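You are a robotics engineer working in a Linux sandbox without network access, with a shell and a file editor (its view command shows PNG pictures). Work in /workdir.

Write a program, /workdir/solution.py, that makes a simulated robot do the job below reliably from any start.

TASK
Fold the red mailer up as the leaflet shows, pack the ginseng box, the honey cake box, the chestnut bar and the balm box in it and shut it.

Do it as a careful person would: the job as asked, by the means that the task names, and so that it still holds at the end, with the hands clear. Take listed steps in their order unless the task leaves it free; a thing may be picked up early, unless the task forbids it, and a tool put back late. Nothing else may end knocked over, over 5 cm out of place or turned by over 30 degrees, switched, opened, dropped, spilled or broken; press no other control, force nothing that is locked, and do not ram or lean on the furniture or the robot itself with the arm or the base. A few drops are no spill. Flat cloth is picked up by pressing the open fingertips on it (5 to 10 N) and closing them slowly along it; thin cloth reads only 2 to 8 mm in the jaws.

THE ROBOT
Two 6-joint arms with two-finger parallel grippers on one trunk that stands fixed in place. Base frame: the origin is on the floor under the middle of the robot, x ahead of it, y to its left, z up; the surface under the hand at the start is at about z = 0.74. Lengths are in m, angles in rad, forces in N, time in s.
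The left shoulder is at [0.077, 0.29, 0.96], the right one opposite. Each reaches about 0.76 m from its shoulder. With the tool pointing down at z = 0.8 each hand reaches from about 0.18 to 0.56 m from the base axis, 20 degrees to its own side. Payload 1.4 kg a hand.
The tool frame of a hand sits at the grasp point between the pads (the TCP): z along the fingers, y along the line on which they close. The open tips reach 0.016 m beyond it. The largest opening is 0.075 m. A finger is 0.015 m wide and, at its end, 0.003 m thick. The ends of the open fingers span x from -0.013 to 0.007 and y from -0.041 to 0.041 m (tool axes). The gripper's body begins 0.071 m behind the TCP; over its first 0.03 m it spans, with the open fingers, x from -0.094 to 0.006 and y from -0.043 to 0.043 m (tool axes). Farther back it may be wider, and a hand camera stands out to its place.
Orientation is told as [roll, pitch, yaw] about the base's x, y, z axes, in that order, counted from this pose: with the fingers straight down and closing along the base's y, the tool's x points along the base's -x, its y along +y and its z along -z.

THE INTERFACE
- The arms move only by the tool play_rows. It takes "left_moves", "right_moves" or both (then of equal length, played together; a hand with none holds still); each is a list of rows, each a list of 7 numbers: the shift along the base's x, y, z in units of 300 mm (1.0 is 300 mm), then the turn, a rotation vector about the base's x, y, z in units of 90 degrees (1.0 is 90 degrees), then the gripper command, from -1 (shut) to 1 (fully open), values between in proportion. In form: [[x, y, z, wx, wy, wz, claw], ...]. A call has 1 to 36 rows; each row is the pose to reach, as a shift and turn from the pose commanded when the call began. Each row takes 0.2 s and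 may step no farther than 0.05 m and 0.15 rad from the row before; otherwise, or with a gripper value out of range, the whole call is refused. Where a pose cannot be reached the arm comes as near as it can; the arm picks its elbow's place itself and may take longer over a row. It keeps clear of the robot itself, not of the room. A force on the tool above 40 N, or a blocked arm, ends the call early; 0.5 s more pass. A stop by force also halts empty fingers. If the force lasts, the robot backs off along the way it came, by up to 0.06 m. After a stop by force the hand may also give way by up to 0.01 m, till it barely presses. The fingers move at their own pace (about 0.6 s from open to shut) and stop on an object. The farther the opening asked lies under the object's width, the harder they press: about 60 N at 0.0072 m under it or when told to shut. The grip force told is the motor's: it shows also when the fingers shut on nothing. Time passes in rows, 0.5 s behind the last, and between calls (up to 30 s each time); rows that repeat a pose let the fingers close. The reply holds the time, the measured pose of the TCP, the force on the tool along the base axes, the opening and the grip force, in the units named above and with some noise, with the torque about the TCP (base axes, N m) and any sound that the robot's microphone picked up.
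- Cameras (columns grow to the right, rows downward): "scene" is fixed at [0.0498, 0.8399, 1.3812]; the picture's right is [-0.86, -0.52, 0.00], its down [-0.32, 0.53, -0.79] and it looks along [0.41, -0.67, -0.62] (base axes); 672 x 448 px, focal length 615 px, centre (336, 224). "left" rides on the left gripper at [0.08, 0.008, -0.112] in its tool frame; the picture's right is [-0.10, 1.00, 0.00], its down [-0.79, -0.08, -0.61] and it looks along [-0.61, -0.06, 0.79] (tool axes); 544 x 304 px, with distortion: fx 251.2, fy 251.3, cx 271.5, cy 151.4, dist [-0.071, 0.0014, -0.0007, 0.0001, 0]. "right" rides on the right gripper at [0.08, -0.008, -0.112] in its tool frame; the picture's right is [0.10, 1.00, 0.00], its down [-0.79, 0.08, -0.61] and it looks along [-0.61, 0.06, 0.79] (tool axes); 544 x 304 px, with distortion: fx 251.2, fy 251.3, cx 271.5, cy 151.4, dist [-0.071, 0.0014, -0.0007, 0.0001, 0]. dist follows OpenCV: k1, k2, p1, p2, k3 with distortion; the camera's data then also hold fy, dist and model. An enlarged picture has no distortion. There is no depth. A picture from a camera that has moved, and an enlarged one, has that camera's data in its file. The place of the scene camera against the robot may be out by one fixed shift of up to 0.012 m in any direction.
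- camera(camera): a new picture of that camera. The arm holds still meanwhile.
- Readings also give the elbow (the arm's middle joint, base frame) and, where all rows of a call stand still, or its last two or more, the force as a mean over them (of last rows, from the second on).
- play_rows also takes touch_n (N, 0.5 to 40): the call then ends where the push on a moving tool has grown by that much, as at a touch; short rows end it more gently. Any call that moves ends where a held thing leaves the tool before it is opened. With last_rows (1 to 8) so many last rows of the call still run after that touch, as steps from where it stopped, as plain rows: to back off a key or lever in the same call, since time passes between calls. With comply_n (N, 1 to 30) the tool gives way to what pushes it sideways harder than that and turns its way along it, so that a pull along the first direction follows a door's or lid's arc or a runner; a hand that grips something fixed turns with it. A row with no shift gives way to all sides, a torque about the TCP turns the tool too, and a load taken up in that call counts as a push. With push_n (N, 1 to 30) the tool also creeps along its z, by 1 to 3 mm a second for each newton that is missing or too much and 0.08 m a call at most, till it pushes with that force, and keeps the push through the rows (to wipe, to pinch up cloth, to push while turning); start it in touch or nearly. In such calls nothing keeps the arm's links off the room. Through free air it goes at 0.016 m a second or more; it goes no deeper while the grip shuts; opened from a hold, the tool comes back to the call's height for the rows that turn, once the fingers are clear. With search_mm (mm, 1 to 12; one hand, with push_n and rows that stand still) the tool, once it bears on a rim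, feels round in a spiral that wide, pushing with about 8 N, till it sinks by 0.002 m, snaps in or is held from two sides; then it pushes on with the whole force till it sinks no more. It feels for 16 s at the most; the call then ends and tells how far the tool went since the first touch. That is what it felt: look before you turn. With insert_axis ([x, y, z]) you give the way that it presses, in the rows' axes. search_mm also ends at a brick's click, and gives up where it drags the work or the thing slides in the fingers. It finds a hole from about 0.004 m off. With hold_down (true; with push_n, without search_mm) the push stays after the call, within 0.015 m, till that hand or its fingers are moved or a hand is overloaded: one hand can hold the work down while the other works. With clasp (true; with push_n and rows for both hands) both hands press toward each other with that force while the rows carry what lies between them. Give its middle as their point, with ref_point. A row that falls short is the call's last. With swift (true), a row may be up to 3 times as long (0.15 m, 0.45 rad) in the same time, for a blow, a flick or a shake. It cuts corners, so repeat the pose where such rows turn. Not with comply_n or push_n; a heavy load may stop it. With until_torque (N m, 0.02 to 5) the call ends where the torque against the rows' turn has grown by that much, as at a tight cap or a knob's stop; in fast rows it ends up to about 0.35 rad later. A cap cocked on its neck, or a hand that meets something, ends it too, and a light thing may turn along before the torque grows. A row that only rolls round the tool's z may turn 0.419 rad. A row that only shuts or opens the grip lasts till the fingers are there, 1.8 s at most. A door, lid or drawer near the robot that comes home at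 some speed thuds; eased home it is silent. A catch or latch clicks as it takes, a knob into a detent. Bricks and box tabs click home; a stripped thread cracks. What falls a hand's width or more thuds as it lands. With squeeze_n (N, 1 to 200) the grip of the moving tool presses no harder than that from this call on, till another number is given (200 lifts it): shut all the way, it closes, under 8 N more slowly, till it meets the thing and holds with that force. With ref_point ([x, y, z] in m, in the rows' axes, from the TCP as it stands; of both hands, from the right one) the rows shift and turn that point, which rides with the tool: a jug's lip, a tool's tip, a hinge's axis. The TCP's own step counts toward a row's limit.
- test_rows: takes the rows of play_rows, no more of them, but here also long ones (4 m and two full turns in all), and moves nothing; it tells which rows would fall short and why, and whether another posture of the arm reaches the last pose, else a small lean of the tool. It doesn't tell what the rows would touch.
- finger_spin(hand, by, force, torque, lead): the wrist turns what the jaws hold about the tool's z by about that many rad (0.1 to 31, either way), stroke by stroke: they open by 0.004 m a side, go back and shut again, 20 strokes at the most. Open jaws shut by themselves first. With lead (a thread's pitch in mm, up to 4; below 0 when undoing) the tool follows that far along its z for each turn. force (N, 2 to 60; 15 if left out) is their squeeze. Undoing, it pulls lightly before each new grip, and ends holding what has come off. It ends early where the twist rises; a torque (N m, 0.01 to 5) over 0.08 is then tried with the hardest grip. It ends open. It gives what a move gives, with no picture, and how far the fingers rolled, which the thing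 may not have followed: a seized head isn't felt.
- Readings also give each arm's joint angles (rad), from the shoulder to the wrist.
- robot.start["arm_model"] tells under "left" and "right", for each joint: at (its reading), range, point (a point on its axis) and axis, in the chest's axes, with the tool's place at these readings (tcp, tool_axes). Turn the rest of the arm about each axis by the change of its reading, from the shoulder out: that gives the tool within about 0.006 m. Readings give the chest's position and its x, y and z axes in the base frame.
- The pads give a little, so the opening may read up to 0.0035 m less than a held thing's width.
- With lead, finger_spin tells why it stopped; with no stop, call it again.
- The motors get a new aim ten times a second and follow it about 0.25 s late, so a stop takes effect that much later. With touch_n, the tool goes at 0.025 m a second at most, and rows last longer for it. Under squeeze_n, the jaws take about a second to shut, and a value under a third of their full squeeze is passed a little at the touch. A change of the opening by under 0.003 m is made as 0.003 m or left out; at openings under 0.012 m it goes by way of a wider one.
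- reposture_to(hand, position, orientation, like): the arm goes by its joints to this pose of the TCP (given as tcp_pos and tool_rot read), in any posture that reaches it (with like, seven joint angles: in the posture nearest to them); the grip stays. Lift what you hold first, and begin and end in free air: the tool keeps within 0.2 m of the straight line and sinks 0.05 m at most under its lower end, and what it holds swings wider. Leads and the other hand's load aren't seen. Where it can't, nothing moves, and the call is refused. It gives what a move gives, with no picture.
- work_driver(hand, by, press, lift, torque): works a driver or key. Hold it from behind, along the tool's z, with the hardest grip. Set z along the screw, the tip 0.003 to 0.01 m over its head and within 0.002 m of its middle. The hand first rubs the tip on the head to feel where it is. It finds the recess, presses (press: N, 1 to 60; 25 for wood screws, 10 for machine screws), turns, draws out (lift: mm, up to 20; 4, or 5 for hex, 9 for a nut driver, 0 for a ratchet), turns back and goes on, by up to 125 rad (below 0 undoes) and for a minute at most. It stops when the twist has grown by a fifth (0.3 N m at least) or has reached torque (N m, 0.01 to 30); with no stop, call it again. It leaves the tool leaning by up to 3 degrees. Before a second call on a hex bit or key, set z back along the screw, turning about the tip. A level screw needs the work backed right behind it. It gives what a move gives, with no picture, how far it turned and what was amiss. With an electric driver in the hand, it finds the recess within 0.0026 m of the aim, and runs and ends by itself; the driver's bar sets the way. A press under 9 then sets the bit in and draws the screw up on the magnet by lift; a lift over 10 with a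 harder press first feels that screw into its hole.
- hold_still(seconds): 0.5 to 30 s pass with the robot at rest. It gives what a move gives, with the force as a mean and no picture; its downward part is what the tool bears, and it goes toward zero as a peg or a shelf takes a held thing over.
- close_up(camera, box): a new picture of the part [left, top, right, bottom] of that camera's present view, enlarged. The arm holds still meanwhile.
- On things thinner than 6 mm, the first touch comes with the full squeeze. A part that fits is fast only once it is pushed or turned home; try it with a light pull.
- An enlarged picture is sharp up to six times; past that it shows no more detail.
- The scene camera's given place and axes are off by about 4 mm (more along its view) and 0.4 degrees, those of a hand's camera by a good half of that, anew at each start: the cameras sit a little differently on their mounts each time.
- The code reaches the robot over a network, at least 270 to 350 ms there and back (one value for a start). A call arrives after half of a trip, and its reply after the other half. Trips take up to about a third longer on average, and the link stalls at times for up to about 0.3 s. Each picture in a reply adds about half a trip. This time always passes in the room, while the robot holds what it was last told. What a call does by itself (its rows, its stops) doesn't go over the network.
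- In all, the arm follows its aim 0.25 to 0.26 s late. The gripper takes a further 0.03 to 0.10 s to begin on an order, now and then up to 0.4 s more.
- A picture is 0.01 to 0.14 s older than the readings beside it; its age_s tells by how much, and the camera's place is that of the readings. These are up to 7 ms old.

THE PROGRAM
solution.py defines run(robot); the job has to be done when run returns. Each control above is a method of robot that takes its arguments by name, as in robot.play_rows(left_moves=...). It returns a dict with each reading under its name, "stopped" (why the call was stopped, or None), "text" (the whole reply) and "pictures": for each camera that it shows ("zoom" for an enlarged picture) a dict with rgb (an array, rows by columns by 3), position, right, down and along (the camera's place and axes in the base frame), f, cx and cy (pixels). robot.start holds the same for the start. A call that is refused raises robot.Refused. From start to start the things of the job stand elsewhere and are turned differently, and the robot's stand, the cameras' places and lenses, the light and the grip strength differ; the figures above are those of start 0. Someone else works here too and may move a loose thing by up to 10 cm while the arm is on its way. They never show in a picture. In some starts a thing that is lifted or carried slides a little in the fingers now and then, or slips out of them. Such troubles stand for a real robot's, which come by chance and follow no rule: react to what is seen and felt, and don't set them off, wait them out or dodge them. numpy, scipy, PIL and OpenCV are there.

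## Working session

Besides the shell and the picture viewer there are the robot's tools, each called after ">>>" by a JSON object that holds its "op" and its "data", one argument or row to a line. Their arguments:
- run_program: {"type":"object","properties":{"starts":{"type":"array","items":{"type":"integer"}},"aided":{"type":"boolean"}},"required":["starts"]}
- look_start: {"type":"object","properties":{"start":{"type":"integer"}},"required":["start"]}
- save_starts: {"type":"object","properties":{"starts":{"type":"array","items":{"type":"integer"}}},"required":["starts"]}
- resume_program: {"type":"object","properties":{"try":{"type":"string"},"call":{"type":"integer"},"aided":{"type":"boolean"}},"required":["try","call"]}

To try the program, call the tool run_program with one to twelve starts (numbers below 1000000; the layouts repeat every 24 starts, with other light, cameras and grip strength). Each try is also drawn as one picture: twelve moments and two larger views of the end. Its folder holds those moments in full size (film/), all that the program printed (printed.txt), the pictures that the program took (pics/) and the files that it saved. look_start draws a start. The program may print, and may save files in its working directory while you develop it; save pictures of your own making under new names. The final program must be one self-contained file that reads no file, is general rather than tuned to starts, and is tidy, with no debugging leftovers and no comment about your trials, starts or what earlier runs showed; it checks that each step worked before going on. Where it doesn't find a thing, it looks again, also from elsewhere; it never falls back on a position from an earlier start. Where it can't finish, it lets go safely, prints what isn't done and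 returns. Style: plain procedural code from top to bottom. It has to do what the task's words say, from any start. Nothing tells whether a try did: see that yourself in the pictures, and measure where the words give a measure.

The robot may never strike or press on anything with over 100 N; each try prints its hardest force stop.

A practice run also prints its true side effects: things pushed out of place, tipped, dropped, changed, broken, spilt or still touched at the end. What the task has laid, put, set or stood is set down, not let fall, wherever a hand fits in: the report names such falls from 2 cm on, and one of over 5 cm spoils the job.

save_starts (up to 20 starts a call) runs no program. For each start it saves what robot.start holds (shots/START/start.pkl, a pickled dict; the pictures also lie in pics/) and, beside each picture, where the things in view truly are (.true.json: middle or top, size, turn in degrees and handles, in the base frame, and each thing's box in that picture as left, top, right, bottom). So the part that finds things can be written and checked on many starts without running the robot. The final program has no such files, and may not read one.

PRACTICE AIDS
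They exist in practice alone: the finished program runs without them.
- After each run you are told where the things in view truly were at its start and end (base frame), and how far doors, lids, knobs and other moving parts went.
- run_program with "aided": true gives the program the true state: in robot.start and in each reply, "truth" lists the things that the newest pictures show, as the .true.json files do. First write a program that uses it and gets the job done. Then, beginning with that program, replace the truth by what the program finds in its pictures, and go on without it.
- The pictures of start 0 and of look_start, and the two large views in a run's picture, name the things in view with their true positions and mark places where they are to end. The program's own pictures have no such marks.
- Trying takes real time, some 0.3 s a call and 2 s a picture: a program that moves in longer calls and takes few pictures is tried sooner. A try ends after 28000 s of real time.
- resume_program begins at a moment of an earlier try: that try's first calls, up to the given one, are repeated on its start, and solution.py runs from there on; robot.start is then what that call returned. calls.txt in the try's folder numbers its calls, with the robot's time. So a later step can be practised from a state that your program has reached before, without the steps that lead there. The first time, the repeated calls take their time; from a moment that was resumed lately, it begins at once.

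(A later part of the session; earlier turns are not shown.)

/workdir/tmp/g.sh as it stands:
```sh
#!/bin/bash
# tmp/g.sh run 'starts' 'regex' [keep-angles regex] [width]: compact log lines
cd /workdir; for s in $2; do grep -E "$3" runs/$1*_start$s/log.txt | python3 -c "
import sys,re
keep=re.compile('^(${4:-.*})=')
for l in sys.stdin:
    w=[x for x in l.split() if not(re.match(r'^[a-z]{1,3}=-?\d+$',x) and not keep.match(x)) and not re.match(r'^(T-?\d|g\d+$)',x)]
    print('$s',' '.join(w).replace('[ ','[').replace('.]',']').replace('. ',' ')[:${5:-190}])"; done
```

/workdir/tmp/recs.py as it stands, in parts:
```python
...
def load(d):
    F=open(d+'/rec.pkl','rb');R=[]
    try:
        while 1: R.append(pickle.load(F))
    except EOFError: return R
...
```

```bash
cd /workdir && tmp/g.sh 058 '14' '.' '(bw|fw|l|liw|low|lwt|lbe|lfe|rbe|rfe|llw)' 200 | tail -42
```

```text
14 under #220 l[-63 -68 97] lag[1 -0 1] F[-0.6 0.3 -0.4] o2.5 r[223 -44 9] lag[-1 -1 2] F[0.2 -0.6 -0.4] fw=66 lbe=90 lfe=91 rbe=89 rfe=92 |M[-1 -6 29] -0 tilt24
14 raised #224 l[-63 -68 41] lag[-8 -4 -6] F[-1.7 -0.3 15.3] o2.5 r[121 -16 110] lag[-3 1 -1] F[0.6 1.6 -0.9] fw=90 lbe=90 lfe=91 rbe=89 rfe=92 |M[1 -1 2] -0
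14 look 0.03 #230 t550 err [-0 -2.2 0.2] back=76/76 right outer=37/38
14 under #236 l[-222 -44 10] lag[0 -1 1] F[0.1 -0.2 -0.6] r[62 -70 98] lag[-0 2 -0] F[-0.9 0.5 -0.5] o2.5 fw=66 lfe=90 rbe=89 rfe=92 |M[2 -12 30] -0 tilt25
14 raised #241 l[-119 -17 108] lag[1 2 2] F[-1.4 0.3 -0.1] r[62 -72 40] lag[13 -8 -4] F[-0.3 -1 12.1] o2.5 fw=91 lbe=90 lfe=90 liw=6 low=81 lwt=6 rfe=92 |M[2 -5 2] -1
14 look 0.03 #247 t582 err [0.2 -0.3 0.5] back=75/75 left outer=36/37
14 look 0.04 #260 t608 err [-0.6 0.5 0.2] back=89/88
14 raised #262 l[-136 -16 106] lag[2 1 2] F[-0.8 -0.3 0.3] r[64 -67 39] lag[8 -3 -6] F[1.7 -1.6 15.6] o2.5 fw=90 lbe=90 lfe=90 liw=3 llw=1 low=74 lwt=3 rbe=89 rfe=92 |M[1 1 2] -0
14 rolled #265 l[-99 27 78] lag[-2 -5 -3] F[0.3 0.1 2.7] o74.8 fw=90 lbe=90 lfe=90 liw=12 llw=1 low=90 lwt=70 rbe=89 rfe=92 |M[1 1 1] -0
14 deep #267 l[-93 29 33] lag[-4 -7 -9] F[-0.2 -0.2 3.8] o32.3 bw=88 fw=90 lbe=90 lfe=90 liw=48 llw=1 low=90 lwt=100 rbe=89 rfe=92 |M[1 1 1] -0
14 shut #269 l[-101 32 32] lag[-4 -10 -11] F[-5.4 -5.3 10.1] o13.2 bw=88 fw=89 lbe=90 lfe=90 liw=102 llw=1 low=90 lwt=71 rbe=89 rfe=92 |M[2 2 1] -1
14 !! heard: click, click
14 shut #271 l[-104 25 24] lag[-1 -3 -5] F[0 1.1 4.9] o8.5 fw=89 lbe=90 lfe=90 liw=98 llw=1 low=90 lwt=83 rbe=89 rfe=92 |M[2 3 2] -1
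14 pressed #275 l[-104 26 22] lag[-8 -12 -14] F[-0 -2.6 15.8] o12.6 fw=90 lbe=90 lfe=90 liw=90 llw=1 low=90 lwt=89 rbe=89 rfe=92 |M[2 3 1] -1
14 eased #278 l[-105 26 21] lag[-7 -12 -14] F[-1 -2.1 17.7] o9.0 fw=90 lbe=90 lfe=90 liw=89 llw=1 low=90 lwt=91 rbe=89 rfe=92 |M[2 3 2] -1
14 pressed #280 l[-104 27 22] lag[-4 -8 -10] F[-1.9 -6.8 16.6] o13.0 fw=90 lbe=90 lfe=90 liw=88 llw=1 low=90 lwt=91 rbe=89 rfe=92 |M[2 3 1] -1
14 eased #283 l[-105 27 21] lag[-3 -8 -9] F[-1.6 -3.1 15.4] o8.8 fw=90 lbe=90 lfe=90 liw=89 llw=1 low=90 lwt=92 rbe=89 rfe=92 |M[2 3 1] -1
14 !! left hand OOR row 1 (row 1: the arm can't take that pose from this posture; short by 0.0 m and 0.052 rad)
14 pressed #286 l[-104 30 25] lag[-9 -15 -18] F[-2.9 -9.1 25.4] o13.2 fw=90 lbe=90 lfe=90 liw=88 llw=1 low=90 lwt=92 rbe=89 rfe=92 |M[2 3 1] -1
14 eased #289 l[-105 30 25] lag[-8 -15 -18] F[-4.5 -7.8 25.7] o9.7 fw=90 lbe=90 lfe=90 liw=88 llw=1 low=90 lwt=93 rbe=89 rfe=92 |M[2 3 1] -1
14 pressed #291 l[-103 35 31] lag[-3 -10 -14] F[-1.7 -10.5 20 ] o12.7 bw=88 fw=90 lbe=90 lfe=90 liw=86 llw=1 low=90 lwt=93 rbe=89 rfe=92 |M[2 4 1] -1
14 eased #294 l[-104 35 31] lag[-2 -10 -15] F[-0.9 -7.3 16.1] o9.7 fw=90 lbe=90 lfe=90 liw=87 llw=1 low=90 lwt=94 rbe=89 rfe=92 |M[2 4 1] -1
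14 pressed #296 l[-104 39 36] lag[-8 -16 -25] F[-2.7 -13.4 29.3] o12.9 bw=88 fw=90 lbe=91 lfe=91 liw=86 llw=1 low=90 lwt=93 rbe=89 rfe=92 |M[2 5 1] -1
14 eased #299 l[-104 40 36] lag[-8 -17 -25] F[-3.7 -10.1 22.9] o9.2 bw=88 fw=90 lbe=90 lfe=90 liw=86 llw=1 low=90 lwt=94 rbe=89 rfe=92 |M[2 5 1] -1
14 !! stopped in row 3 (left hand): the force on the tool passed its limit at 48 N (the readings are from after the stop); the commanded pose is n
14 pressed #302 l[-103 42 43] lag[-0 0 -0] F[-1.6 -1.7 5 ] o12.3 bw=88 fw=90 lbe=90 lfe=90 liw=85 llw=1 low=90 lwt=94 rbe=89 rfe=92 |M[3 5 2] -1
14 eased #305 l[-104 43 43] lag[1 -0 -0] F[-2 -4 7.9] o9.7 bw=88 fw=90 lbe=90 lfe=90 liw=86 llw=1 low=90 lwt=94 rbe=89 rfe=92 |M[3 5 2] -2
14 !! stopped in row 4 (left hand): the force on the tool passed its limit at 40 N (the readings are from after the stop); the commanded pose is n
14 pressed #308 l[-101 42 43] lag[-0 0 -0] F[-0.8 -2.9 10.7] o12.7 bw=88 fw=90 lbe=90 lfe=90 liw=86 llw=1 low=90 lwt=94 rbe=89 rfe=92 |M[3 5 2] -2
14 eased #311 l[-102 42 43] lag[1 -0 -0] F[-2.8 -3.9 14.6] o9.5 fw=90 lbe=90 lfe=90 liw=86 llw=1 low=90 lwt=94 rbe=89 rfe=92 |M[4 5 2] -2
14 pressed #313 l[-102 43 42] lag[-4 -5 -9] F[-2.5 -3.6 19.8] o12.6 bw=88 fw=89 lbe=90 lfe=90 liw=86 llw=1 low=90 lwt=94 rbe=89 rfe=92 |M[4 5 1] -2
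14 eased #316 l[-102 42 42] lag[-4 -5 -9] F[-4.1 -5 27.6] o10.4 bw=88 fw=90 lbe=90 lfe=90 liw=86 llw=1 low=90 lwt=93 rbe=89 rfe=92 |M[4 5 2] -2
14 !! left hand OOR row 1 (row 1: the arm can't take that pose from this posture; short by 0.0 m and 0.052 rad)
14 !! stopped in row 2 (left hand): the force on the tool passed its limit at 45 N (the readings are from after the stop); the commanded pose is n
14 pressed #320 l[-101 43 46] lag[0 -0 -0] F[-0 -2.2 3.3] o13.4 bw=88 fw=90 lbe=90 lfe=90 liw=86 llw=1 low=90 lwt=93 rbe=89 rfe=92 |M[4 6 2] -2 tilt1
14 eased #323 l[-101 42 46] lag[1 0 -0] F[-3.1 -3.5 13.8] o9.9 fw=90 lbe=90 lfe=90 liw=86 llw=1 low=90 lwt=94 rbe=89 rfe=92 |M[5 5 3] -2 tilt1
14 pressed #325 l[-100 42 44] lag[-7 -7 -12] F[-4.2 -5.9 29.8] o13.2 bw=88 fw=90 lbe=90 lfe=90 liw=86 llw=1 low=90 lwt=93 rbe=89 rfe=92 |M[4 6 2] -2 tilt1
14 eased #328 l[-101 42 43] lag[-6 -7 -12] F[-2.6 -5.2 27.1] o9.7 fw=90 lbe=90 lfe=90 liw=87 llw=1 low=90 lwt=93 rbe=89 rfe=92 |M[5 5 2] -2 tilt1
14 !! stopped in row 2 (left hand): the force on the tool passed its limit at 44 N (the readings are from after the stop); the commanded pose is n
14 home #331 l[-99 42 45] lag[-0 -0 0] F[-3.8 -3.3 15.8] o12.9 r[65 -65 38] lag[7 -6 -5] F[1 -1.6 25 ] o2.5 bw=88 fw=90 lbe=90 lfe=90 liw=87 llw=1 low=90 lwt=92 rbe=89 rfe=92 |M[5 5 2] -2 tilt1
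14 look 0.02 #339 t744 err [1.5 -1.3 0.9] back=89/88 left outer=87/90
14 Stopped: the left side wall did not lock Not done: folding and locking the side walls, packing the items, folding the wings and the tuck flap, shutting the lid
```

```bash
cd /workdir && python3 - <<'E'
import pickle,numpy as np,cv2
ims=[pickle.load(open(f'runs/058_start6/v{n:03d}_left.pkl','rb'))['pic']['rgb'] for n in(34,36,38,56)]
cv2.imwrite('tmp/o.png',np.vstack([np.hstack(ims[:2]),np.hstack(ims[2:])])[...,::-1])
E
tmp/g.sh 058 '15 2 1' '^(45|90|122|held.*lw)' '(llw|rlw|l)' 120
```

```text
15 45 #413 r[133 33 125] lag[-2 -6 1] F[2 3.1 0 ] rlw=37 |M[-0 -2 2] -1 tilt1
15 90 #414 r[104 33 124] lag[-3 -3 3] F[2.5 0.7 0.3] rlw=85 |M[-0 -2 2] -1
15 122 #415 r[84 38 123] lag[-10 2 7] F[2.8 0.6 0 ] l=-2 rlw=118 |M[-0 -1 2] 0
15 held #419 r[60 57 118] lag[-2 4 5] F[0.3 -1.3 0.7] l=-4 rlw=160 |M[-0 -1 1] 0
15 45 #439 l[-131 37 126] lag[1 -8 0] F[-1.5 4.3 -0.4] llw=20 |M[-4 -3 3] 2 tilt2
15 90 #440 l[-106 47 127] lag[5 -16 -0] F[-1.5 4.5 1.1] llw=9 l=12 |M[-4 -3 3] 2 tilt1
15 122 #441 l[-97 55 130] lag[22 -13 -1] F[-7.6 4.2 0.8] llw=98 l=13 |M[-0 -1 3] 0 tilt1
15 held #445 l[-78 66 128] lag[36 -16 -5] F[-11 1.9 3.8] llw=119 l=13 |M[15 0 1] -5
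15 45 #453 l[-130 24 126] lag[-0 -0 -0] F[-0.6 1.8 -0.8] llw=70 rlw=95 |M[-1 3 1] -0
15 90 #454 l[-101 26 125] lag[0 -0 1] F[-0.6 1.2 -1.5] llw=90 l=1 |M[-1 3 1] -0
15 122 #455 l[-80 35 126] lag[4 1 4] F[-1.1 -1.7 -0.3] llw=118 |M[-1 3 1] -0
15 held #459 l[-58 56 119] lag[2 3 4] F[-0.5 -2.7 -0.8] llw=156 l=-4 |M[-1 3 1] -0
2 45 #424 r[132 37 124] lag[-2 -9 2] F[1.8 3.2 -0.2] rlw=26 |M[3 -3 3] -2 tilt1
2 90 #425 r[109 47 122] lag[-8 -17 4] F[6 3.7 0.9] rlw=40 |M[2 -3 2] -2 tilt1
2 122 #426 r[99 53 127] lag[-25 -12 3] F[8.1 4.4 1.8] l=11 rlw=96 |M[-2 -5 2] -1
2 held #430 r[78 65 128] lag[-36 -17 -5] F[10.5 1.8 4.7] l=6 rlw=113 |M[-18 -5 1] 4
2 45 #438 r[131 23 125] lag[-1 0 1] F[-0.1 0.4 -1.1] rlw=66 |M[-2 -0 1] -0
2 90 #439 r[102 26 124] lag[-1 -0 2] F[1.8 0.2 0.6] rlw=88 |M[-2 -0 1] -0
2 122 #440 r[82 35 125] lag[-8 1 6] F[2 -0.3 0.2] l=-1 rlw=118 |M[-2 -0 1] -0
2 held #444 r[58 56 119] lag[-2 3 4] F[0.6 -0.6 0.8] l=-4 rlw=159 |M[-2 -0 1] -0
2 45 #464 l[-131 32 125] lag[1 -5 1] F[-1.3 3.6 -0.5] llw=43 |M[-3 -1 2] 0
2 90 #465 l[-104 31 124] lag[3 -1 2] F[-2.3 0.6 0.1] llw=86 |M[-3 -1 1] 0
2 122 #466 l[-83 39 124] lag[7 2 6] F[-1.9 -0.4 -0.2] llw=118 l=-1 |M[-2 0 1] -1
2 held #470 l[-59 56 118] lag[2 4 5] F[-0.6 -0.9 0.3] llw=158 l=-4 |M[-2 0 1] -1
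2 45 #478 l[-130 29 126] lag[0 -0 0] F[-0.2 0.9 -1.8] llw=94 rlw=95 |M[-3 -1 1] 0
2 90 #479 l[-101 31 126] lag[0 -0 0] F[-0.5 0.4 -0.8] llw=94 l=-1 |M[-3 -1 1] 0
2 122 #480 l[-77 39 126] lag[2 2 4] F[-0.9 1.7 -0.5] llw=129 l=-1 |M[-3 -1 1] 0
2 held #484 l[-56 62 120] lag[1 3 3] F[-0.5 -1.6 0.4] llw=170 l=-4 |M[-2 -0 1] 0
2 45 #492 l[-130 30 126] lag[0 -1 -0] F[-0.6 -0 -0.4] llw=102 |M[-3 -0 1] 0
2 90 #493 l[-100 31 125] lag[-1 0 1] F[-0.7 -0.5 -0.3] llw=102 |M[-3 -0 1] 0
2 122 #494 l[-77 40 127] lag[2 2 3] F[-0.8 -0.2 -0.3] llw=130 l=-1 |M[-2 -0 1] 0
2 held #498 l[-58 64 119] lag[1 3 4] F[0.2 -1.8 1.2] llw=172 l=-3 |M[-2 -0 1] 0
1 45 #467 r[132 33 125] lag[-2 -7 1] F[2.4 3.4 -1 ] rlw=34 |M[-0 -2 2] -1 tilt1
1 90 #468 r[104 31 123] lag[-3 -2 3] F[3.1 0.1 0 ] rlw=82 |M[-0 -2 1] -1
1 122 #469 r[85 37 123] lag[-10 2 7] F[1.9 0.5 1 ] rlw=115 |M[-1 -1 1] 0
1 held #473 r[59 56 118] lag[-3 4 5] F[-0.2 -1.1 -0.8] l=-4 rlw=158 |M[-1 -1 1] 0
1 45 #493 l[-132 35 125] lag[2 -6 1] F[-2.2 3.4 0 ] llw=34 |M[-1 -2 2] 2 tilt1
1 90 #494 l[-104 33 124] lag[3 -3 2] F[-2.4 1.3 -0.6] llw=86 |M[-1 -2 2] 2
1 122 #495 l[-85 39 123] lag[9 2 7] F[-1.4 -0.1 -1 ] llw=117 |M[-1 -1 2] 1
1 held #499 l[-59 57 119] lag[1 4 4] F[-0.6 -1.4 0.3] llw=159 l=-4 |M[-1 0 1] 1
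```

View /workdir/tmp/o.png

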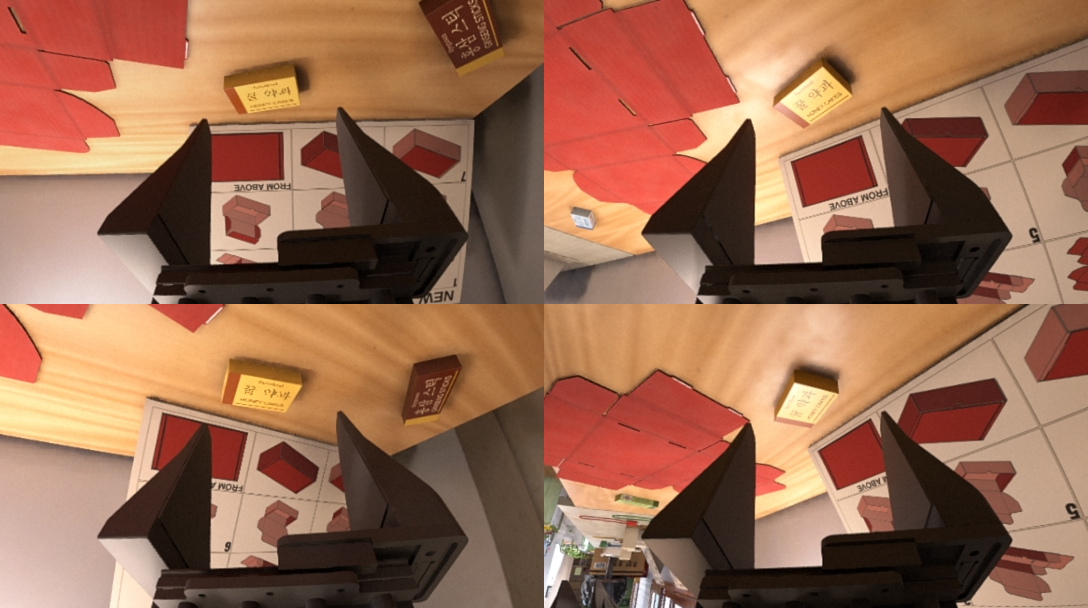

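```bash
cd /workdir; wc -l src/*.py; cat b.sh; cat src/50_shut.py
```

```text
  382 src/10_lib.py
   44 src/15_model.py
  293 src/20_see.py
  116 src/25_items.py
  272 src/28_ready.py
  358 src/30_fold.py
   72 src/40_pack.py
  150 src/50_shut.py
   42 src/90_run.py
 1729 total
#!/bin/bash
# build solution.py from src + harness + experiment, then dry-run it (always!): ./b.sh dev/rN.py layouts...
cd /workdir; f=$1; shift; cat src/*.py dev/harness.py dev/which.py "$f" > solution.py; python3 -m py_compile solution.py && python3 dev/mock.py "$@" 2>&1 | tail -${N:-40}


# ---------------------------------------------------------------- shutting

def fold_wing(hand, most):
    """Sweeps a wing of the upright lid round, so far that it springs back square, and looks at it from the front."""
    side, hinge = SIDE[hand], lid_at(123)
    leans = {-25: (60, 13, 12), 0: (65, 15, 14), 45: (62, 18, 14), 90: (53, 23, 4), 125: (27, 55, 2), 165: (24, 58, 0)}

    def sweep(angle, newtons=0):
        radius, lid_gives = np.interp(angle, (0, 90, 160), (46, 40, 42)), 2.8 * newtons * max(0, cos(angle))
        point = (side * (97.5 + radius * cos(angle) + 7 * sin(angle)), hinge - radius * sin(angle) - lid_gives, 123)
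        lean = [np.interp(angle, list(leans), values) for values in zip(*leans.values())]
        return strained(hand, at(point, leaning(hand, *lean), 0), (-side * newtons * sin(angle), -newtons * cos(angle), 0))

    axes, behind = sweep(-25)[1], hinge + 34 - min(0, S.folds[hand + ' wing'])
    go(hand, *[at((side * u, v, 132), axes, 0) for u, v in ((205, 20), (185, behind), (140, behind))])
    go(hand, sweep(-15), *[sweep(angle, 3.2) for angle in (0, 15, 30, 45)], step=10)
    dbg('45', hand)
    go(hand, *[sweep(angle, 3.2) for angle in (60, 75, 90)], step=10)
    dbg('90', hand)
    go(hand, *[sweep(angle, 3.2) for angle in (105, 122)], step=10)
    dbg('122', hand)
    follow(hand, [sweep(angle) for angle in (140, most - 3, most)], 20, step=10)
    wait(8)
    dbg('held', hand)
    go(hand, *[sweep(angle) for angle in (135, 110, 95, 80, 65)], step=20)
    go(hand, at((side * 150, -25, 140), sweep(65)[1]), at((side * 80, -30, 130), leaning(hand, 14, 25, 0)))
    S.folds[hand + ' wing'] = 80
    look('lid', hand + ' wing')
    go(hand, at((side * 185, -25, 140), sweep(65)[1]))


def bend_flap(hand):
    """Pinches the tuck flap and turns it about its crease."""
    crease = lid_at(194)

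    def grip(angle, gap=None, radius=24):
        axes = turn(S.axes[:, 0] * np.radians(angle)) @ leaning(hand, 55, 0, 90)
        return at((SIDE[hand] * 58, crease - radius * sin(angle), 194 + radius * cos(angle)), axes, gap)

    go(hand, at((SIDE[hand] * 170, 0, 215), grip(0)[1], 50), at((SIDE[hand] * 125, crease, 232), grip(0)[1]))
    go(hand, grip(0), step=25)
    jaws(hand, 0, rest=2, squeeze_n=25)
    dbg('pinched', hand)
    go(hand, *[grip(angle) for angle in (13, 26, 39, 52, 65, 78)], swing=0.08, rest=1)
    dbg('bent', hand)
    wait(8)
    go(hand, grip(60), grip(45), swing=0.1)
    jaws(hand, 40, rest=1, squeeze_n=200)
    dbg('let go', hand)
    go(hand, grip(45, radius=90))
    S.folds['flap'] = 45
    look('lid', 'flap')


def on_panel(name, u, v, lid, flap, off=0):
    """A point on (or off) the outside of the lid or the flap, and the way into the card there."""
    axes, shift = panel_poses({'back': S.folds['back'], 'lid': lid + 90 - S.folds['back'], 'flap': flap})[name]
    return axes @ (u, v, -off) + shift + (0, -1.5, 0), axes[:, 2]


def shut_lid():
    """Brings the lid down with open jaws astride its front crease, which keep the flap bent till it is behind the front wall."""
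    u, prop, corner = 28, leaning('right', 54, -11, 0), np.array([0, 0, 2.5])
    stop = np.array([u + 10, 74, 42])

    def lean(back, out=24):
        return turn(S.axes[:, 0] * np.radians(back)) @ leaning('left', out, 0, 90)

    def astride(lid, flap, spare=0, off=0):
        axes = lean(*[np.interp(lid + flap, (45, 120, 140, 180), values) for values in ((22, 6, 6, 27), (36, 25, 24, 24))])
        point, (crease, inward) = on_panel('flap', u, 295, lid, flap, off)[0], on_panel('lid', u, 259, lid, flap)
        gap = min(75, (crease - point) @ inward / (axes[:, 1] @ S.axes @ inward) + spare)
        return at(point + corner + (0, max(0, tip('right')[1] - stop[1]), 0), axes, gap, -1)

    def steer(*stages):
        """False if the wings bear on the side walls, so that the lid pushes the hand back."""
        for stage in stages:
            for _ in range(3):
                position, axes, gap = astride(*stage)
                tilted = turn(rotvec(S.aim['left'][1] @ S.rot['left'].T)) @ axes
                beyond = S.axes @ np.clip(lag('left') * (0, 1, 1), -40, 40) / 1000
                go('left', (position + TIP * (axes[:, 2] - tilted[:, 2]) + beyond, tilted, gap), step=8)
                dbg(f'{stage}', *HANDS)
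                if lag('left')[1] < -18:
                    return False
                if np.linalg.norm((local(astride(*stage)[0]) - local(S.pos['left']))[1:]) < 4:
                    break
        return True

    def press_home():
        spot = 129.5 + np.linalg.norm((tip('left', 1) - on_panel('lid', u, 129.5, 0, 0)[0])[1:])

        def on_lid(lid, newtons):
            point, inward = on_panel('lid', u, spot, lid, 90)
            return strained('left', at(point + corner, lean(8), 75, 1), inward * newtons)

        move(left=[on_lid(72, 3)], right=[(S.pos['right'] + S.axes @ (0, 0.003, 0), S.rot['right'], None)], step=6, rest=1)
        dbg('eased', *HANDS)
        go('left', *[on_lid(lid, 4) for lid in (77, 82, 86, 90)], step=4, rest=1)
        dbg('down', 'left')
        if tip('left', 1)[2] < 82:
            for newtons in (8, 14):
                push('left', (0, 0, -newtons), rounds=3)
            wait(15)
            dbg('pressed', 'left')
            return True

    lid, flap = S.folds['lid'] + S.folds['back'] - 90, S.folds['flap']
    travel(left=[astride(lid, flap, 99, 60), astride(lid, flap, 99, 14)],
           right=[at((190, 30, 90), prop, 0), at((150, 90, 60), prop), at(stop + (0, 14, 0), prop)])
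    move(left=[astride(lid, flap, 99)], right=[at(stop, prop)], step=8)
    stages = (10, 54, 99), (21, 66, 99), (31, 78, 20), (38, 90, 8), (43, 102, 2), (48, 112), (55, 116), (62, 116), (67, 114), (71, 111)
    entered = steer(*[stage for stage in stages if stage[0] + stage[1] > lid + flap])
    S.origin = world((0, max(0, tip('right')[1] - stop[1]), 0))
    S.folds.update({'lid': 90, 'flap': 90} if entered and press_home() else {'lid': 25, 'flap': 55})
    go('left', (S.pos['left'], S.rot['left'], 75))
    lift_off('left', height=max(40, 200 - tip('left')[2]))
    go('right', by((0, 14, 0), 'right'), at((150, 90, 60), prop), at((190, 30, 120), prop))
    travel(left=[by((-100, -20, 0), 'left'), stand_by('left')], right=[stand_by('right')])
    look('lid', 'flap')


def fold_wings_and_flap():
    for hand in reversed(HANDS):
        travel(**{hand: [at((SIDE[hand] * 205, 20, 132), leaning(hand, 60, 13, 12), 0)]})
        hold_front(OTHER[hand], S.places['lid'])
        look('lid', hand + ' wing')
        for most in (160, 165, 168):
            fold_wing(hand, most)
            if S.folds[hand + ' wing'] > 83:
                break
        if S.folds[hand + ' wing'] < 70:
            raise Failed(f'the {hand} wing of the lid does not stay bent')
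        if hand == 'left' and S.folds.get('flap', 0) < 30:
            bend_flap(hand)
        let_go_front(OTHER[hand])


def shut():
    for _ in range(4):
        travel(right=[at((210, -20, 150), leaning('right', 30, 0, 0), 0)])
        look('lid', 'flap')
        shut_lid()
        if S.folds['lid'] > 80:
            return
        if S.folds['lid'] < 24:
            fold_wings_and_flap()
    raise Failed('the lid does not stay shut')
```

```bash
cd /workdir; cat src/10_lib.py
```

```text
import re

import numpy as np
import cv2
from scipy.linalg import block_diag
from scipy.spatial.transform import Rotation

HANDS = ('left', 'right')
OTHER = {'left': 'right', 'right': 'left'}
SIDE = {'left': -1, 'right': 1}       # sign of u on each hand's side of the mailer
DOWN = np.diag([-1., 1., -1.])        # tool axes at roll = pitch = yaw = 0
UP = np.array([0., 0., 1.])
TABLE = 0.74
TIP = 0.016                           # fingertips beyond the TCP
PALM = -0.071                         # the gripper's body, behind it


class S:
    """What is known about the robot and the mailer at present."""
    robot = reply = None
    read, sent = {}, {}                       # (position, axes) by the motors: as measured and as commanded
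    pos, rot, force, gap = {}, {}, {}, {}     # measured, with the arms' errors taken out
    aim = {}                                  # commanded (position, axes, opening), likewise
    errors = {'left': np.zeros(18), 'right': np.zeros(18), 'scene': np.zeros(6)}
    doubt = None                              # root of the errors' covariance
    pressing = {}                             # for a hand that keeps up a push: its pose at rest and its aim
    origin, axes = np.zeros(3), np.eye(3)     # the mailer's frame
    folds = {}                                # the angles of its panels, in degrees
    table = easel = None                      # the table's near, far, right and left edges; the easel's near right corner
    items = {}                                # the places (x, y, yaw) of the things that lie on the table
    places = {}                               # where the mailer is to be for each part of the job
    clicks = 0                                # how many were heard


class Failed(Exception):
    """A step that could not be brought to an end."""


def sin(degrees):
    return np.sin(np.radians(degrees))


def cos(degrees):
    return np.cos(np.radians(degrees))


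def tan(degrees):
    return np.tan(np.radians(degrees))


def turn(vector):
    return cv2.Rodrigues(np.asarray(vector, float))[0]


def yawed(degrees):
    return turn([0, 0, np.radians(degrees)])


def rotvec(matrix):
    return Rotation.from_matrix(matrix).as_rotvec()


def unit(vector):
    return np.asarray(vector, float) / np.linalg.norm(vector)


# ---------------------------------------------------------------- the arms

def joint_lines(hand, position, axes):
    """A point on each joint's axis and its direction, from the shoulder out, for a pose of the tool."""
    foot, wrist = np.array([0.06, -0.3 * SIDE[hand], 0.96]), position - axes @ (0.0439, 0, 0.1663)
    ahead = unit((wrist - foot) * (1, 1, 0))
    across = np.array([-ahead[1], ahead[0], 0])
    link = unit(axes[:, 2] - across * (across @ axes[:, 2]))
    shoulder, pitch = foot + 0.02 * ahead, wrist - 0.074 * link
    span = np.linalg.norm(pitch - shoulder)
    rise = np.arccos(min(1, (0.264 ** 2 + span ** 2 - 0.2522 ** 2) / (2 * 0.264 * span)))
    elbow = shoulder + turn(-rise * across) @ (pitch - shoulder) * 0.264 / span
    return [(foot, UP), (shoulder, across), (elbow, across), (pitch, across), (wrist, np.cross(link, across)), (wrist, axes[:, 2])]


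MIDDLE = {hand: np.array([0.35, -0.15 * SIDE[hand], 0.85]) for hand in HANDS}
MIDDLE_LINES = {hand: joint_lines(hand, MIDDLE[hand], DOWN) for hand in HANDS}


def true_pose(hand, position, axes, errors=None, lines=None):
    """Where the tool is when the motors read a pose. The errors are the joints' offsets, a turn and a shift of the arm."""
    errors, middle = S.errors[hand] if errors is None else errors, MIDDLE[hand]
    lines = lines or joint_lines(hand, position, axes)
    for i in reversed(range(6)):
        (pivot, axis), (middle_pivot, middle_axis) = lines[i], MIDDLE_LINES[hand][i]
        spin = turn(axis * errors[i])
        position, axes = pivot + spin @ (position - pivot), spin @ axes
        middle = middle_pivot + turn(middle_axis * errors[i]) @ (middle - middle_pivot)
    spin = turn(errors[6:9])
    return MIDDLE[hand] + errors[9:12] + spin @ (position - middle), spin @ axes


def motor_pose(hand, position, axes, rounds=3):
    """What the motors have to read for the tool to be in a pose."""
    guess = position, axes
    for _ in range(rounds):
        reached = true_pose(hand, *guess)
        guess = guess[0] + position - reached[0], guess[1] @ reached[1].T @ axes
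    return guess[0], turn(rotvec(guess[1]))


def room(points):
    """How far points are from the wall and from the easel, which leans back."""
    x, y, z = np.moveaxis(points, -1, 0)
    ahead, aside = (S.easel[0] + 0.6 * (z - TABLE) - x) * 0.85, S.easel[1] - y
    return np.minimum(S.table[1] - x, np.hypot(ahead.clip(0), aside.clip(0)) + np.maximum(ahead, aside).clip(None, 0))


def wrist_roll(hand, position, axes, _=None):
    hinge = joint_lines(hand, position, axes)[4][1]
    return np.degrees(np.arctan2(axes[:, 1] @ hinge, -axes[:, 0] @ hinge))


def hull(hand, position, axes):
    """The middles and radii (mm) of spheres that enclose a hand and its wrist."""
    spheres = np.array([(0, -38, 12, 4), (0, 38, 12, 4), (-85, -35, -65, 12), (-85, 35, -65, 12), (0, -35, -80, 12),
                        (0, 35, -80, 12), (85, 0, -118, 30), (-44, 0, -166, 66)])
    pitch = joint_lines(hand, position, axes)[3][0]
    return np.vstack([position + spheres[:, :3] @ axes.T / 1000, pitch]), np.append(spheres[:, 3], 66)


def arm_slack(hand, position, axes, _=None):
    """By how many degrees or mm a pose keeps off the arm's limits and the robot's trunk."""
    reading = motor_pose(hand, position, axes, 1)
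    (foot, _), (shoulder, across), (elbow, _), (pitch, _), (wrist, _), _ = joint_lines(hand, *reading)
    forearm, link, (points, radii) = pitch - elbow, wrist - pitch, hull(hand, *reading)
    bend = np.degrees(np.arctan2(np.cross(forearm, link) @ across, forearm @ link)) - 14
    gaps = [np.linalg.norm((points - (0.161, 9, 0.876)).clip(0), axis=1), np.linalg.norm((points - foot).clip((-9, -9, 0)), axis=1) - 0.055]
    return min(88 - abs(bend), 118 - abs(wrist_roll(hand, *reading)), 505 - np.linalg.norm(pitch - shoulder) * 1000,
               (np.multiply(gaps, 1000) - radii).min())


def slack(hand, position, axes, _=None):
    """As arm_slack, but also off the furniture and the folded mailer."""
    points, radii = hull(hand, position, axes)
    gaps = [room(points) * 1000]
    for middle, half in (((0, 0, 0), (112, 70, 66)), ((0, 70, 160), (155, 12, 95))) if 'back' in S.folds else ():
        gaps.append(np.linalg.norm((np.abs(local(points) - middle) - half).clip(0), axis=1))
    return min(arm_slack(hand, position, axes), (gaps - radii).min())


def first_in_reach(hand, choices, waypoints):
    """The first choice for which the arm easily reaches all of waypoints(choice), or else the best."""
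    return max(choices, key=lambda choice: min(5, *[arm_slack(hand, *waypoint) for waypoint in waypoints(choice)]))


# ---------------------------------------------------------------- moving

def note(reply):
    S.reply = reply
    S.clicks += sum(line.count('click') for line in reply.get('text', '').splitlines() if 'heard' in line)
    for hand in HANDS:
        if hand + '_tcp_pos' in reply:
            S.read[hand] = np.array(reply[hand + '_tcp_pos']), Rotation.from_euler('xyz', reply[hand + '_tool_rot']).as_matrix() @ DOWN
            S.pos[hand], S.rot[hand] = true_pose(hand, *S.read[hand])
            S.force[hand] = np.array(reply[hand + '_ft_force'])
            S.gap[hand] = reply[hand + '_opening'] * 1000
    return reply


def aim_here(hand):
    S.sent[hand], S.aim[hand] = S.read[hand], (S.pos[hand], S.rot[hand], S.aim[hand][2])


def fall_short(hand, before, metres, radians):
    """Takes a hand's commanded pose back along its last step, by as much as that step fell short."""
    position, axes = S.sent[hand]
    shift, spin = before[0] - position, rotvec(before[1] @ axes.T)
    shift, spin = (way * min(1, short / (np.linalg.norm(way) + 1e-9)) for way, short in ((shift, metres), (spin, radians)))
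    S.sent[hand] = position + shift, turn(spin) @ axes
    S.aim[hand] = (*true_pose(hand, *S.sent[hand]), S.aim[hand][2])


def make_rows(paths, step, swing):
    """Cuts the hands' waypoints into equally many short steps; a wide roll goes through the middle of the wrist's range."""
    rows = {hand: [S.aim[hand]] for hand in paths}
    for i in range(max(map(len, paths.values()))):
        legs, count = {}, 1
        for hand, path in paths.items():
            start = rows[hand][-1]
            goal = [a if b is None else b for a, b in zip(start, path[min(i, len(path) - 1)])]
            roll = wrist_roll(hand, *goal) - wrist_roll(hand, *start)
            roll *= abs(roll) > 100
            shift, spin = goal[0] - start[0], rotvec(goal[1] @ yawed(-roll) @ start[1].T)
            legs[hand] = start, shift, spin, roll, goal[2] - start[2]
            angle = max(np.linalg.norm(spin + np.radians(roll) * pose[1][:, 2]) for pose in (start, goal))
            count = max(count, int(np.ceil(max(np.linalg.norm(shift) * 1000 / step, angle / swing))))
        for hand, (start, shift, spin, roll, widen) in legs.items():
            for s in np.arange(1, count + 1) / count:
                rows[hand].append((start[0] + shift * s, turn(spin * s) @ start[1] @ yawed(roll * s), start[2] + widen * s))
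    return {hand: poses[1:] for hand, poses in rows.items()}


def move(step=45, swing=0.13, rest=0, carrying=False, retries=6, **options):
    """Plays the waypoints given as left=[...] and right=[...]; False if the hands did not get to their end.

    It goes on past a row that falls a little short, and after a stop that only tells of card leaving the jaws
    or of a jolt to the hand that stands still.
    """
    rows = make_rows({hand: options.pop(hand) for hand in HANDS if hand in options}, step, swing)
    rows = {hand: poses + poses[-1:] * rest for hand, poses in rows.items()}
    orders = {hand: [(*motor_pose(hand, p, axes), gap) for p, axes, gap in poses] for hand, poses in rows.items()}
    done, total = 0, len(next(iter(rows.values())))
    while done < total:
        count = min(36, total - done)
        for hand, poses in orders.items():
            turns = [np.linalg.norm(rotvec(axes @ S.sent[hand][1].T)) for _, axes, _ in poses[done:done + count]]
            count = next((i for i, angle in enumerate(turns) if angle > 2.9), count)
        moves = {hand + '_moves': [[*((p - S.sent[hand][0]) / 0.3).tolist(),
                                    *(rotvec(axes @ S.sent[hand][1].T) / (np.pi / 2)).tolist(),
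                                    float(np.clip(gap / 37.5 - 1, -1, 1))]
                                   for p, axes, gap in poses[done:done + count]] for hand, poses in orders.items()}
        reply, began = note(S.robot.play_rows(**moves, **options)), dict(S.sent)
        stop = reply['stopped'] or ''
        short = re.findall(r'(left|right) hand out of reach.*?row (\d+)(?:.*?short by ([\d.]+) m and ([\d.]+) rad)?', reply['text'])
        played = min([count] + [int(row) for row in re.findall(r'in row (\d+)', stop) or [row for _, row, _, _ in short]])
        done += played
        for hand, poses in rows.items():
            S.aim[hand], S.sent[hand] = poses[done - 1], orders[hand][done - 1][:2]
            S.pressing.pop(hand, None)
        if stop:
            for hand in HANDS:
                aim_here(hand)
            pressing, S.pressing = S.pressing, {}
            if pressing:
                move(**{hand: [aim] for hand, (_, aim) in pressing.items()}, step=10)
            S.pressing = pressing
            if 'left the tool' in stop:
                go_on = not carrying
            else:
                go_on = 'changed by as much' not in stop and not any(hand + ' hand' in stop for hand in rows)
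        elif short:
            for hand, _, metres, radians in short:
                fall_short(hand, orders[hand][done - 2] if played > 1 else began[hand], float(metres or 1), float(radians or 1))
            go_on = max(float(metres or 1) for _, _, metres, _ in short) < 0.015
        else:
            continue
        if not go_on or not retries:
            return False
        remaining = {hand: poses[done - bool(stop):] for hand, poses in rows.items()}
        return (done == total and not stop) or move(step, swing, 0, carrying, retries - 1, **remaining, **options)
    return True


def go(hand, *path, **options):
    return move(**{hand: list(path)}, **options)


def travel(**paths):
    """Moves hands through free air, where they have to arrive."""
    for _ in range(3):
        if not move(**paths, rest=1):
            raise Failed('the way of a hand was blocked')
        astray = [hand for hand in paths if np.linalg.norm(lag(hand)) > 5.5 or np.linalg.norm(rotvec(S.aim[hand][1] @ S.rot[hand].T)) > 0.06]
        if not astray or 'out of reach' in S.reply['text']:
            return
        paths = {hand: [S.aim[hand]] for hand in astray}
        for hand in astray:
            aim_here(hand)


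def wait(seconds):
    note(S.robot.hold_still(seconds=seconds))


def jaws(hand, gap, **options):
    return go(hand, (None, None, gap), **options)


# ---------------------------------------------------------------- the mailer's frame
# Millimetres from the middle of the base: u to the right, v toward the lid, z up from the table.

def set_frame(x, y, yaw):
    S.origin, S.axes = np.array([x, y, TABLE]), yawed(yaw)


def frame():
    return np.array([*S.origin[:2], np.degrees(np.arctan2(S.axes[1, 0], S.axes[0, 0]))])


def world(points):
    return S.origin + np.asarray(points, float) @ S.axes.T / 1000


def local(position):
    return (position - S.origin) @ S.axes * 1000


def tool(along, edge):
    """Tool axes with the fingers along one direction and their straight edge toward another."""
    z = unit(along)
    x = unit(np.asarray(edge, float) - z * (z @ edge))
    return S.axes @ np.stack([x, np.cross(z, x), z], 1)


def leaning(hand, out=0, back=0, roll=0):
    """Tool axes that lean toward the hand's own side and toward the robot, by degrees.

    At roll 0 the fingers' straight edge faces the robot and the jaws shut along u; at 90 it faces the hand's own side.
    """
    return tool((-SIDE[hand] * tan(out), tan(back), -1), (SIDE[hand] * sin(roll), -cos(roll), 0))


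def at(point, axes, gap=None, finger=0):
    """The waypoint that has the middle between the fingertips (or, with finger = +-1, one of them) at a point."""
    aside = finger * gap / 2000 if finger else 0
    return world(point) - TIP * axes[:, 2] - aside * axes[:, 1], axes, gap


def over(place, z, lean=0, tilt=0, gap=None):
    """The waypoint with the fingertips at a height over a place (x, y, yaw), the straight edge and the lean toward its yaw."""
    axes = yawed(place[2] - 180) @ turn((np.radians(tilt), 0, 0)) @ turn((0, -np.radians(lean), 0)) @ DOWN
    return np.array([*place[:2], TABLE + z / 1000]) - TIP * axes[:, 2], axes, gap


def strained(hand, waypoint, force, where=TIP):
    """The aim that makes the soft wrist exert a force (N, mailer's axes) while it stands at a waypoint."""
    position, axes, gap = waypoint
    force, end = S.axes @ force, position + where * axes[:, 2]
    lines = joint_lines(hand, position, axes)
    for (pivot, axis), stiffness in ((lines[4], 15), (lines[3], 14)):
        spin = turn(axis * (axis @ np.cross(end - pivot, force)) / stiffness)
        position, axes = pivot + spin @ (position - pivot), spin @ axes
    return position + force / 2200, axes, gap


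def by(shift, hand, gap=None):
    """The waypoint that lies a shift away from the hand's present aim."""
    return S.aim[hand][0] + S.axes @ np.asarray(shift, float) / 1000, None, gap


def tip(hand, finger=0):
    return local(S.pos[hand] + S.rot[hand] @ (0, finger * S.gap[hand] / 2000, TIP))


def lag(hand):
    """How far the fingertips stay behind their aim."""
    return local(S.aim[hand][0] + TIP * S.aim[hand][1][:, 2]) - tip(hand)


def follow(hand, waypoints, most=45, **options):
    """Takes the fingertips through waypoints against a load, aiming beyond each by what the soft wrist gives way."""
    beyond = lag(hand) * (1, 1, 0)
    for position, axes, gap in waypoints:
        if not go(hand, (position + S.axes @ beyond / 1000, axes, gap), **options):
            return False
        beyond = lag(hand) * (1, 1, 0)
        beyond *= min(1, most / (np.linalg.norm(beyond) + 1e-9))
    return True


def touch_down(hand, newtons=3, depth=-16, finger=0):
    """Lowers the hand till it touches; gives the height of the fingertips there."""
    go(hand, by((0, 0, depth - tip(hand, finger)[2]), hand), step=5, touch_n=newtons)
    return tip(hand, finger)[2]


def push(hand, force, rounds=2, where=TIP):
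    """Presses on what the hand touches (N, mailer's axes), and keeps pressing till the hand is moved."""
    at_rest, asked = (S.pos[hand], S.rot[hand], None), np.array(force, float)
    for _ in range(rounds):
        go(hand, strained(hand, at_rest, asked, where), step=10, rest=1)
        missing = force + S.axes.T @ S.force[hand]
        if np.linalg.norm(missing) < 4:
            break
        asked += 0.8 * missing
    S.pressing[hand] = at_rest, S.aim[hand]


def lift_off(*hands, height=45):
    """Ends a press without dragging what was pressed, and rises."""
    paths = {}
    for hand in hands:
        position, axes = S.pos[hand], S.rot[hand]
        paths[hand] = [(position + (0, 0, up / 1000), axes, None) for up in (2, 5, height)]
    move(**paths)
```

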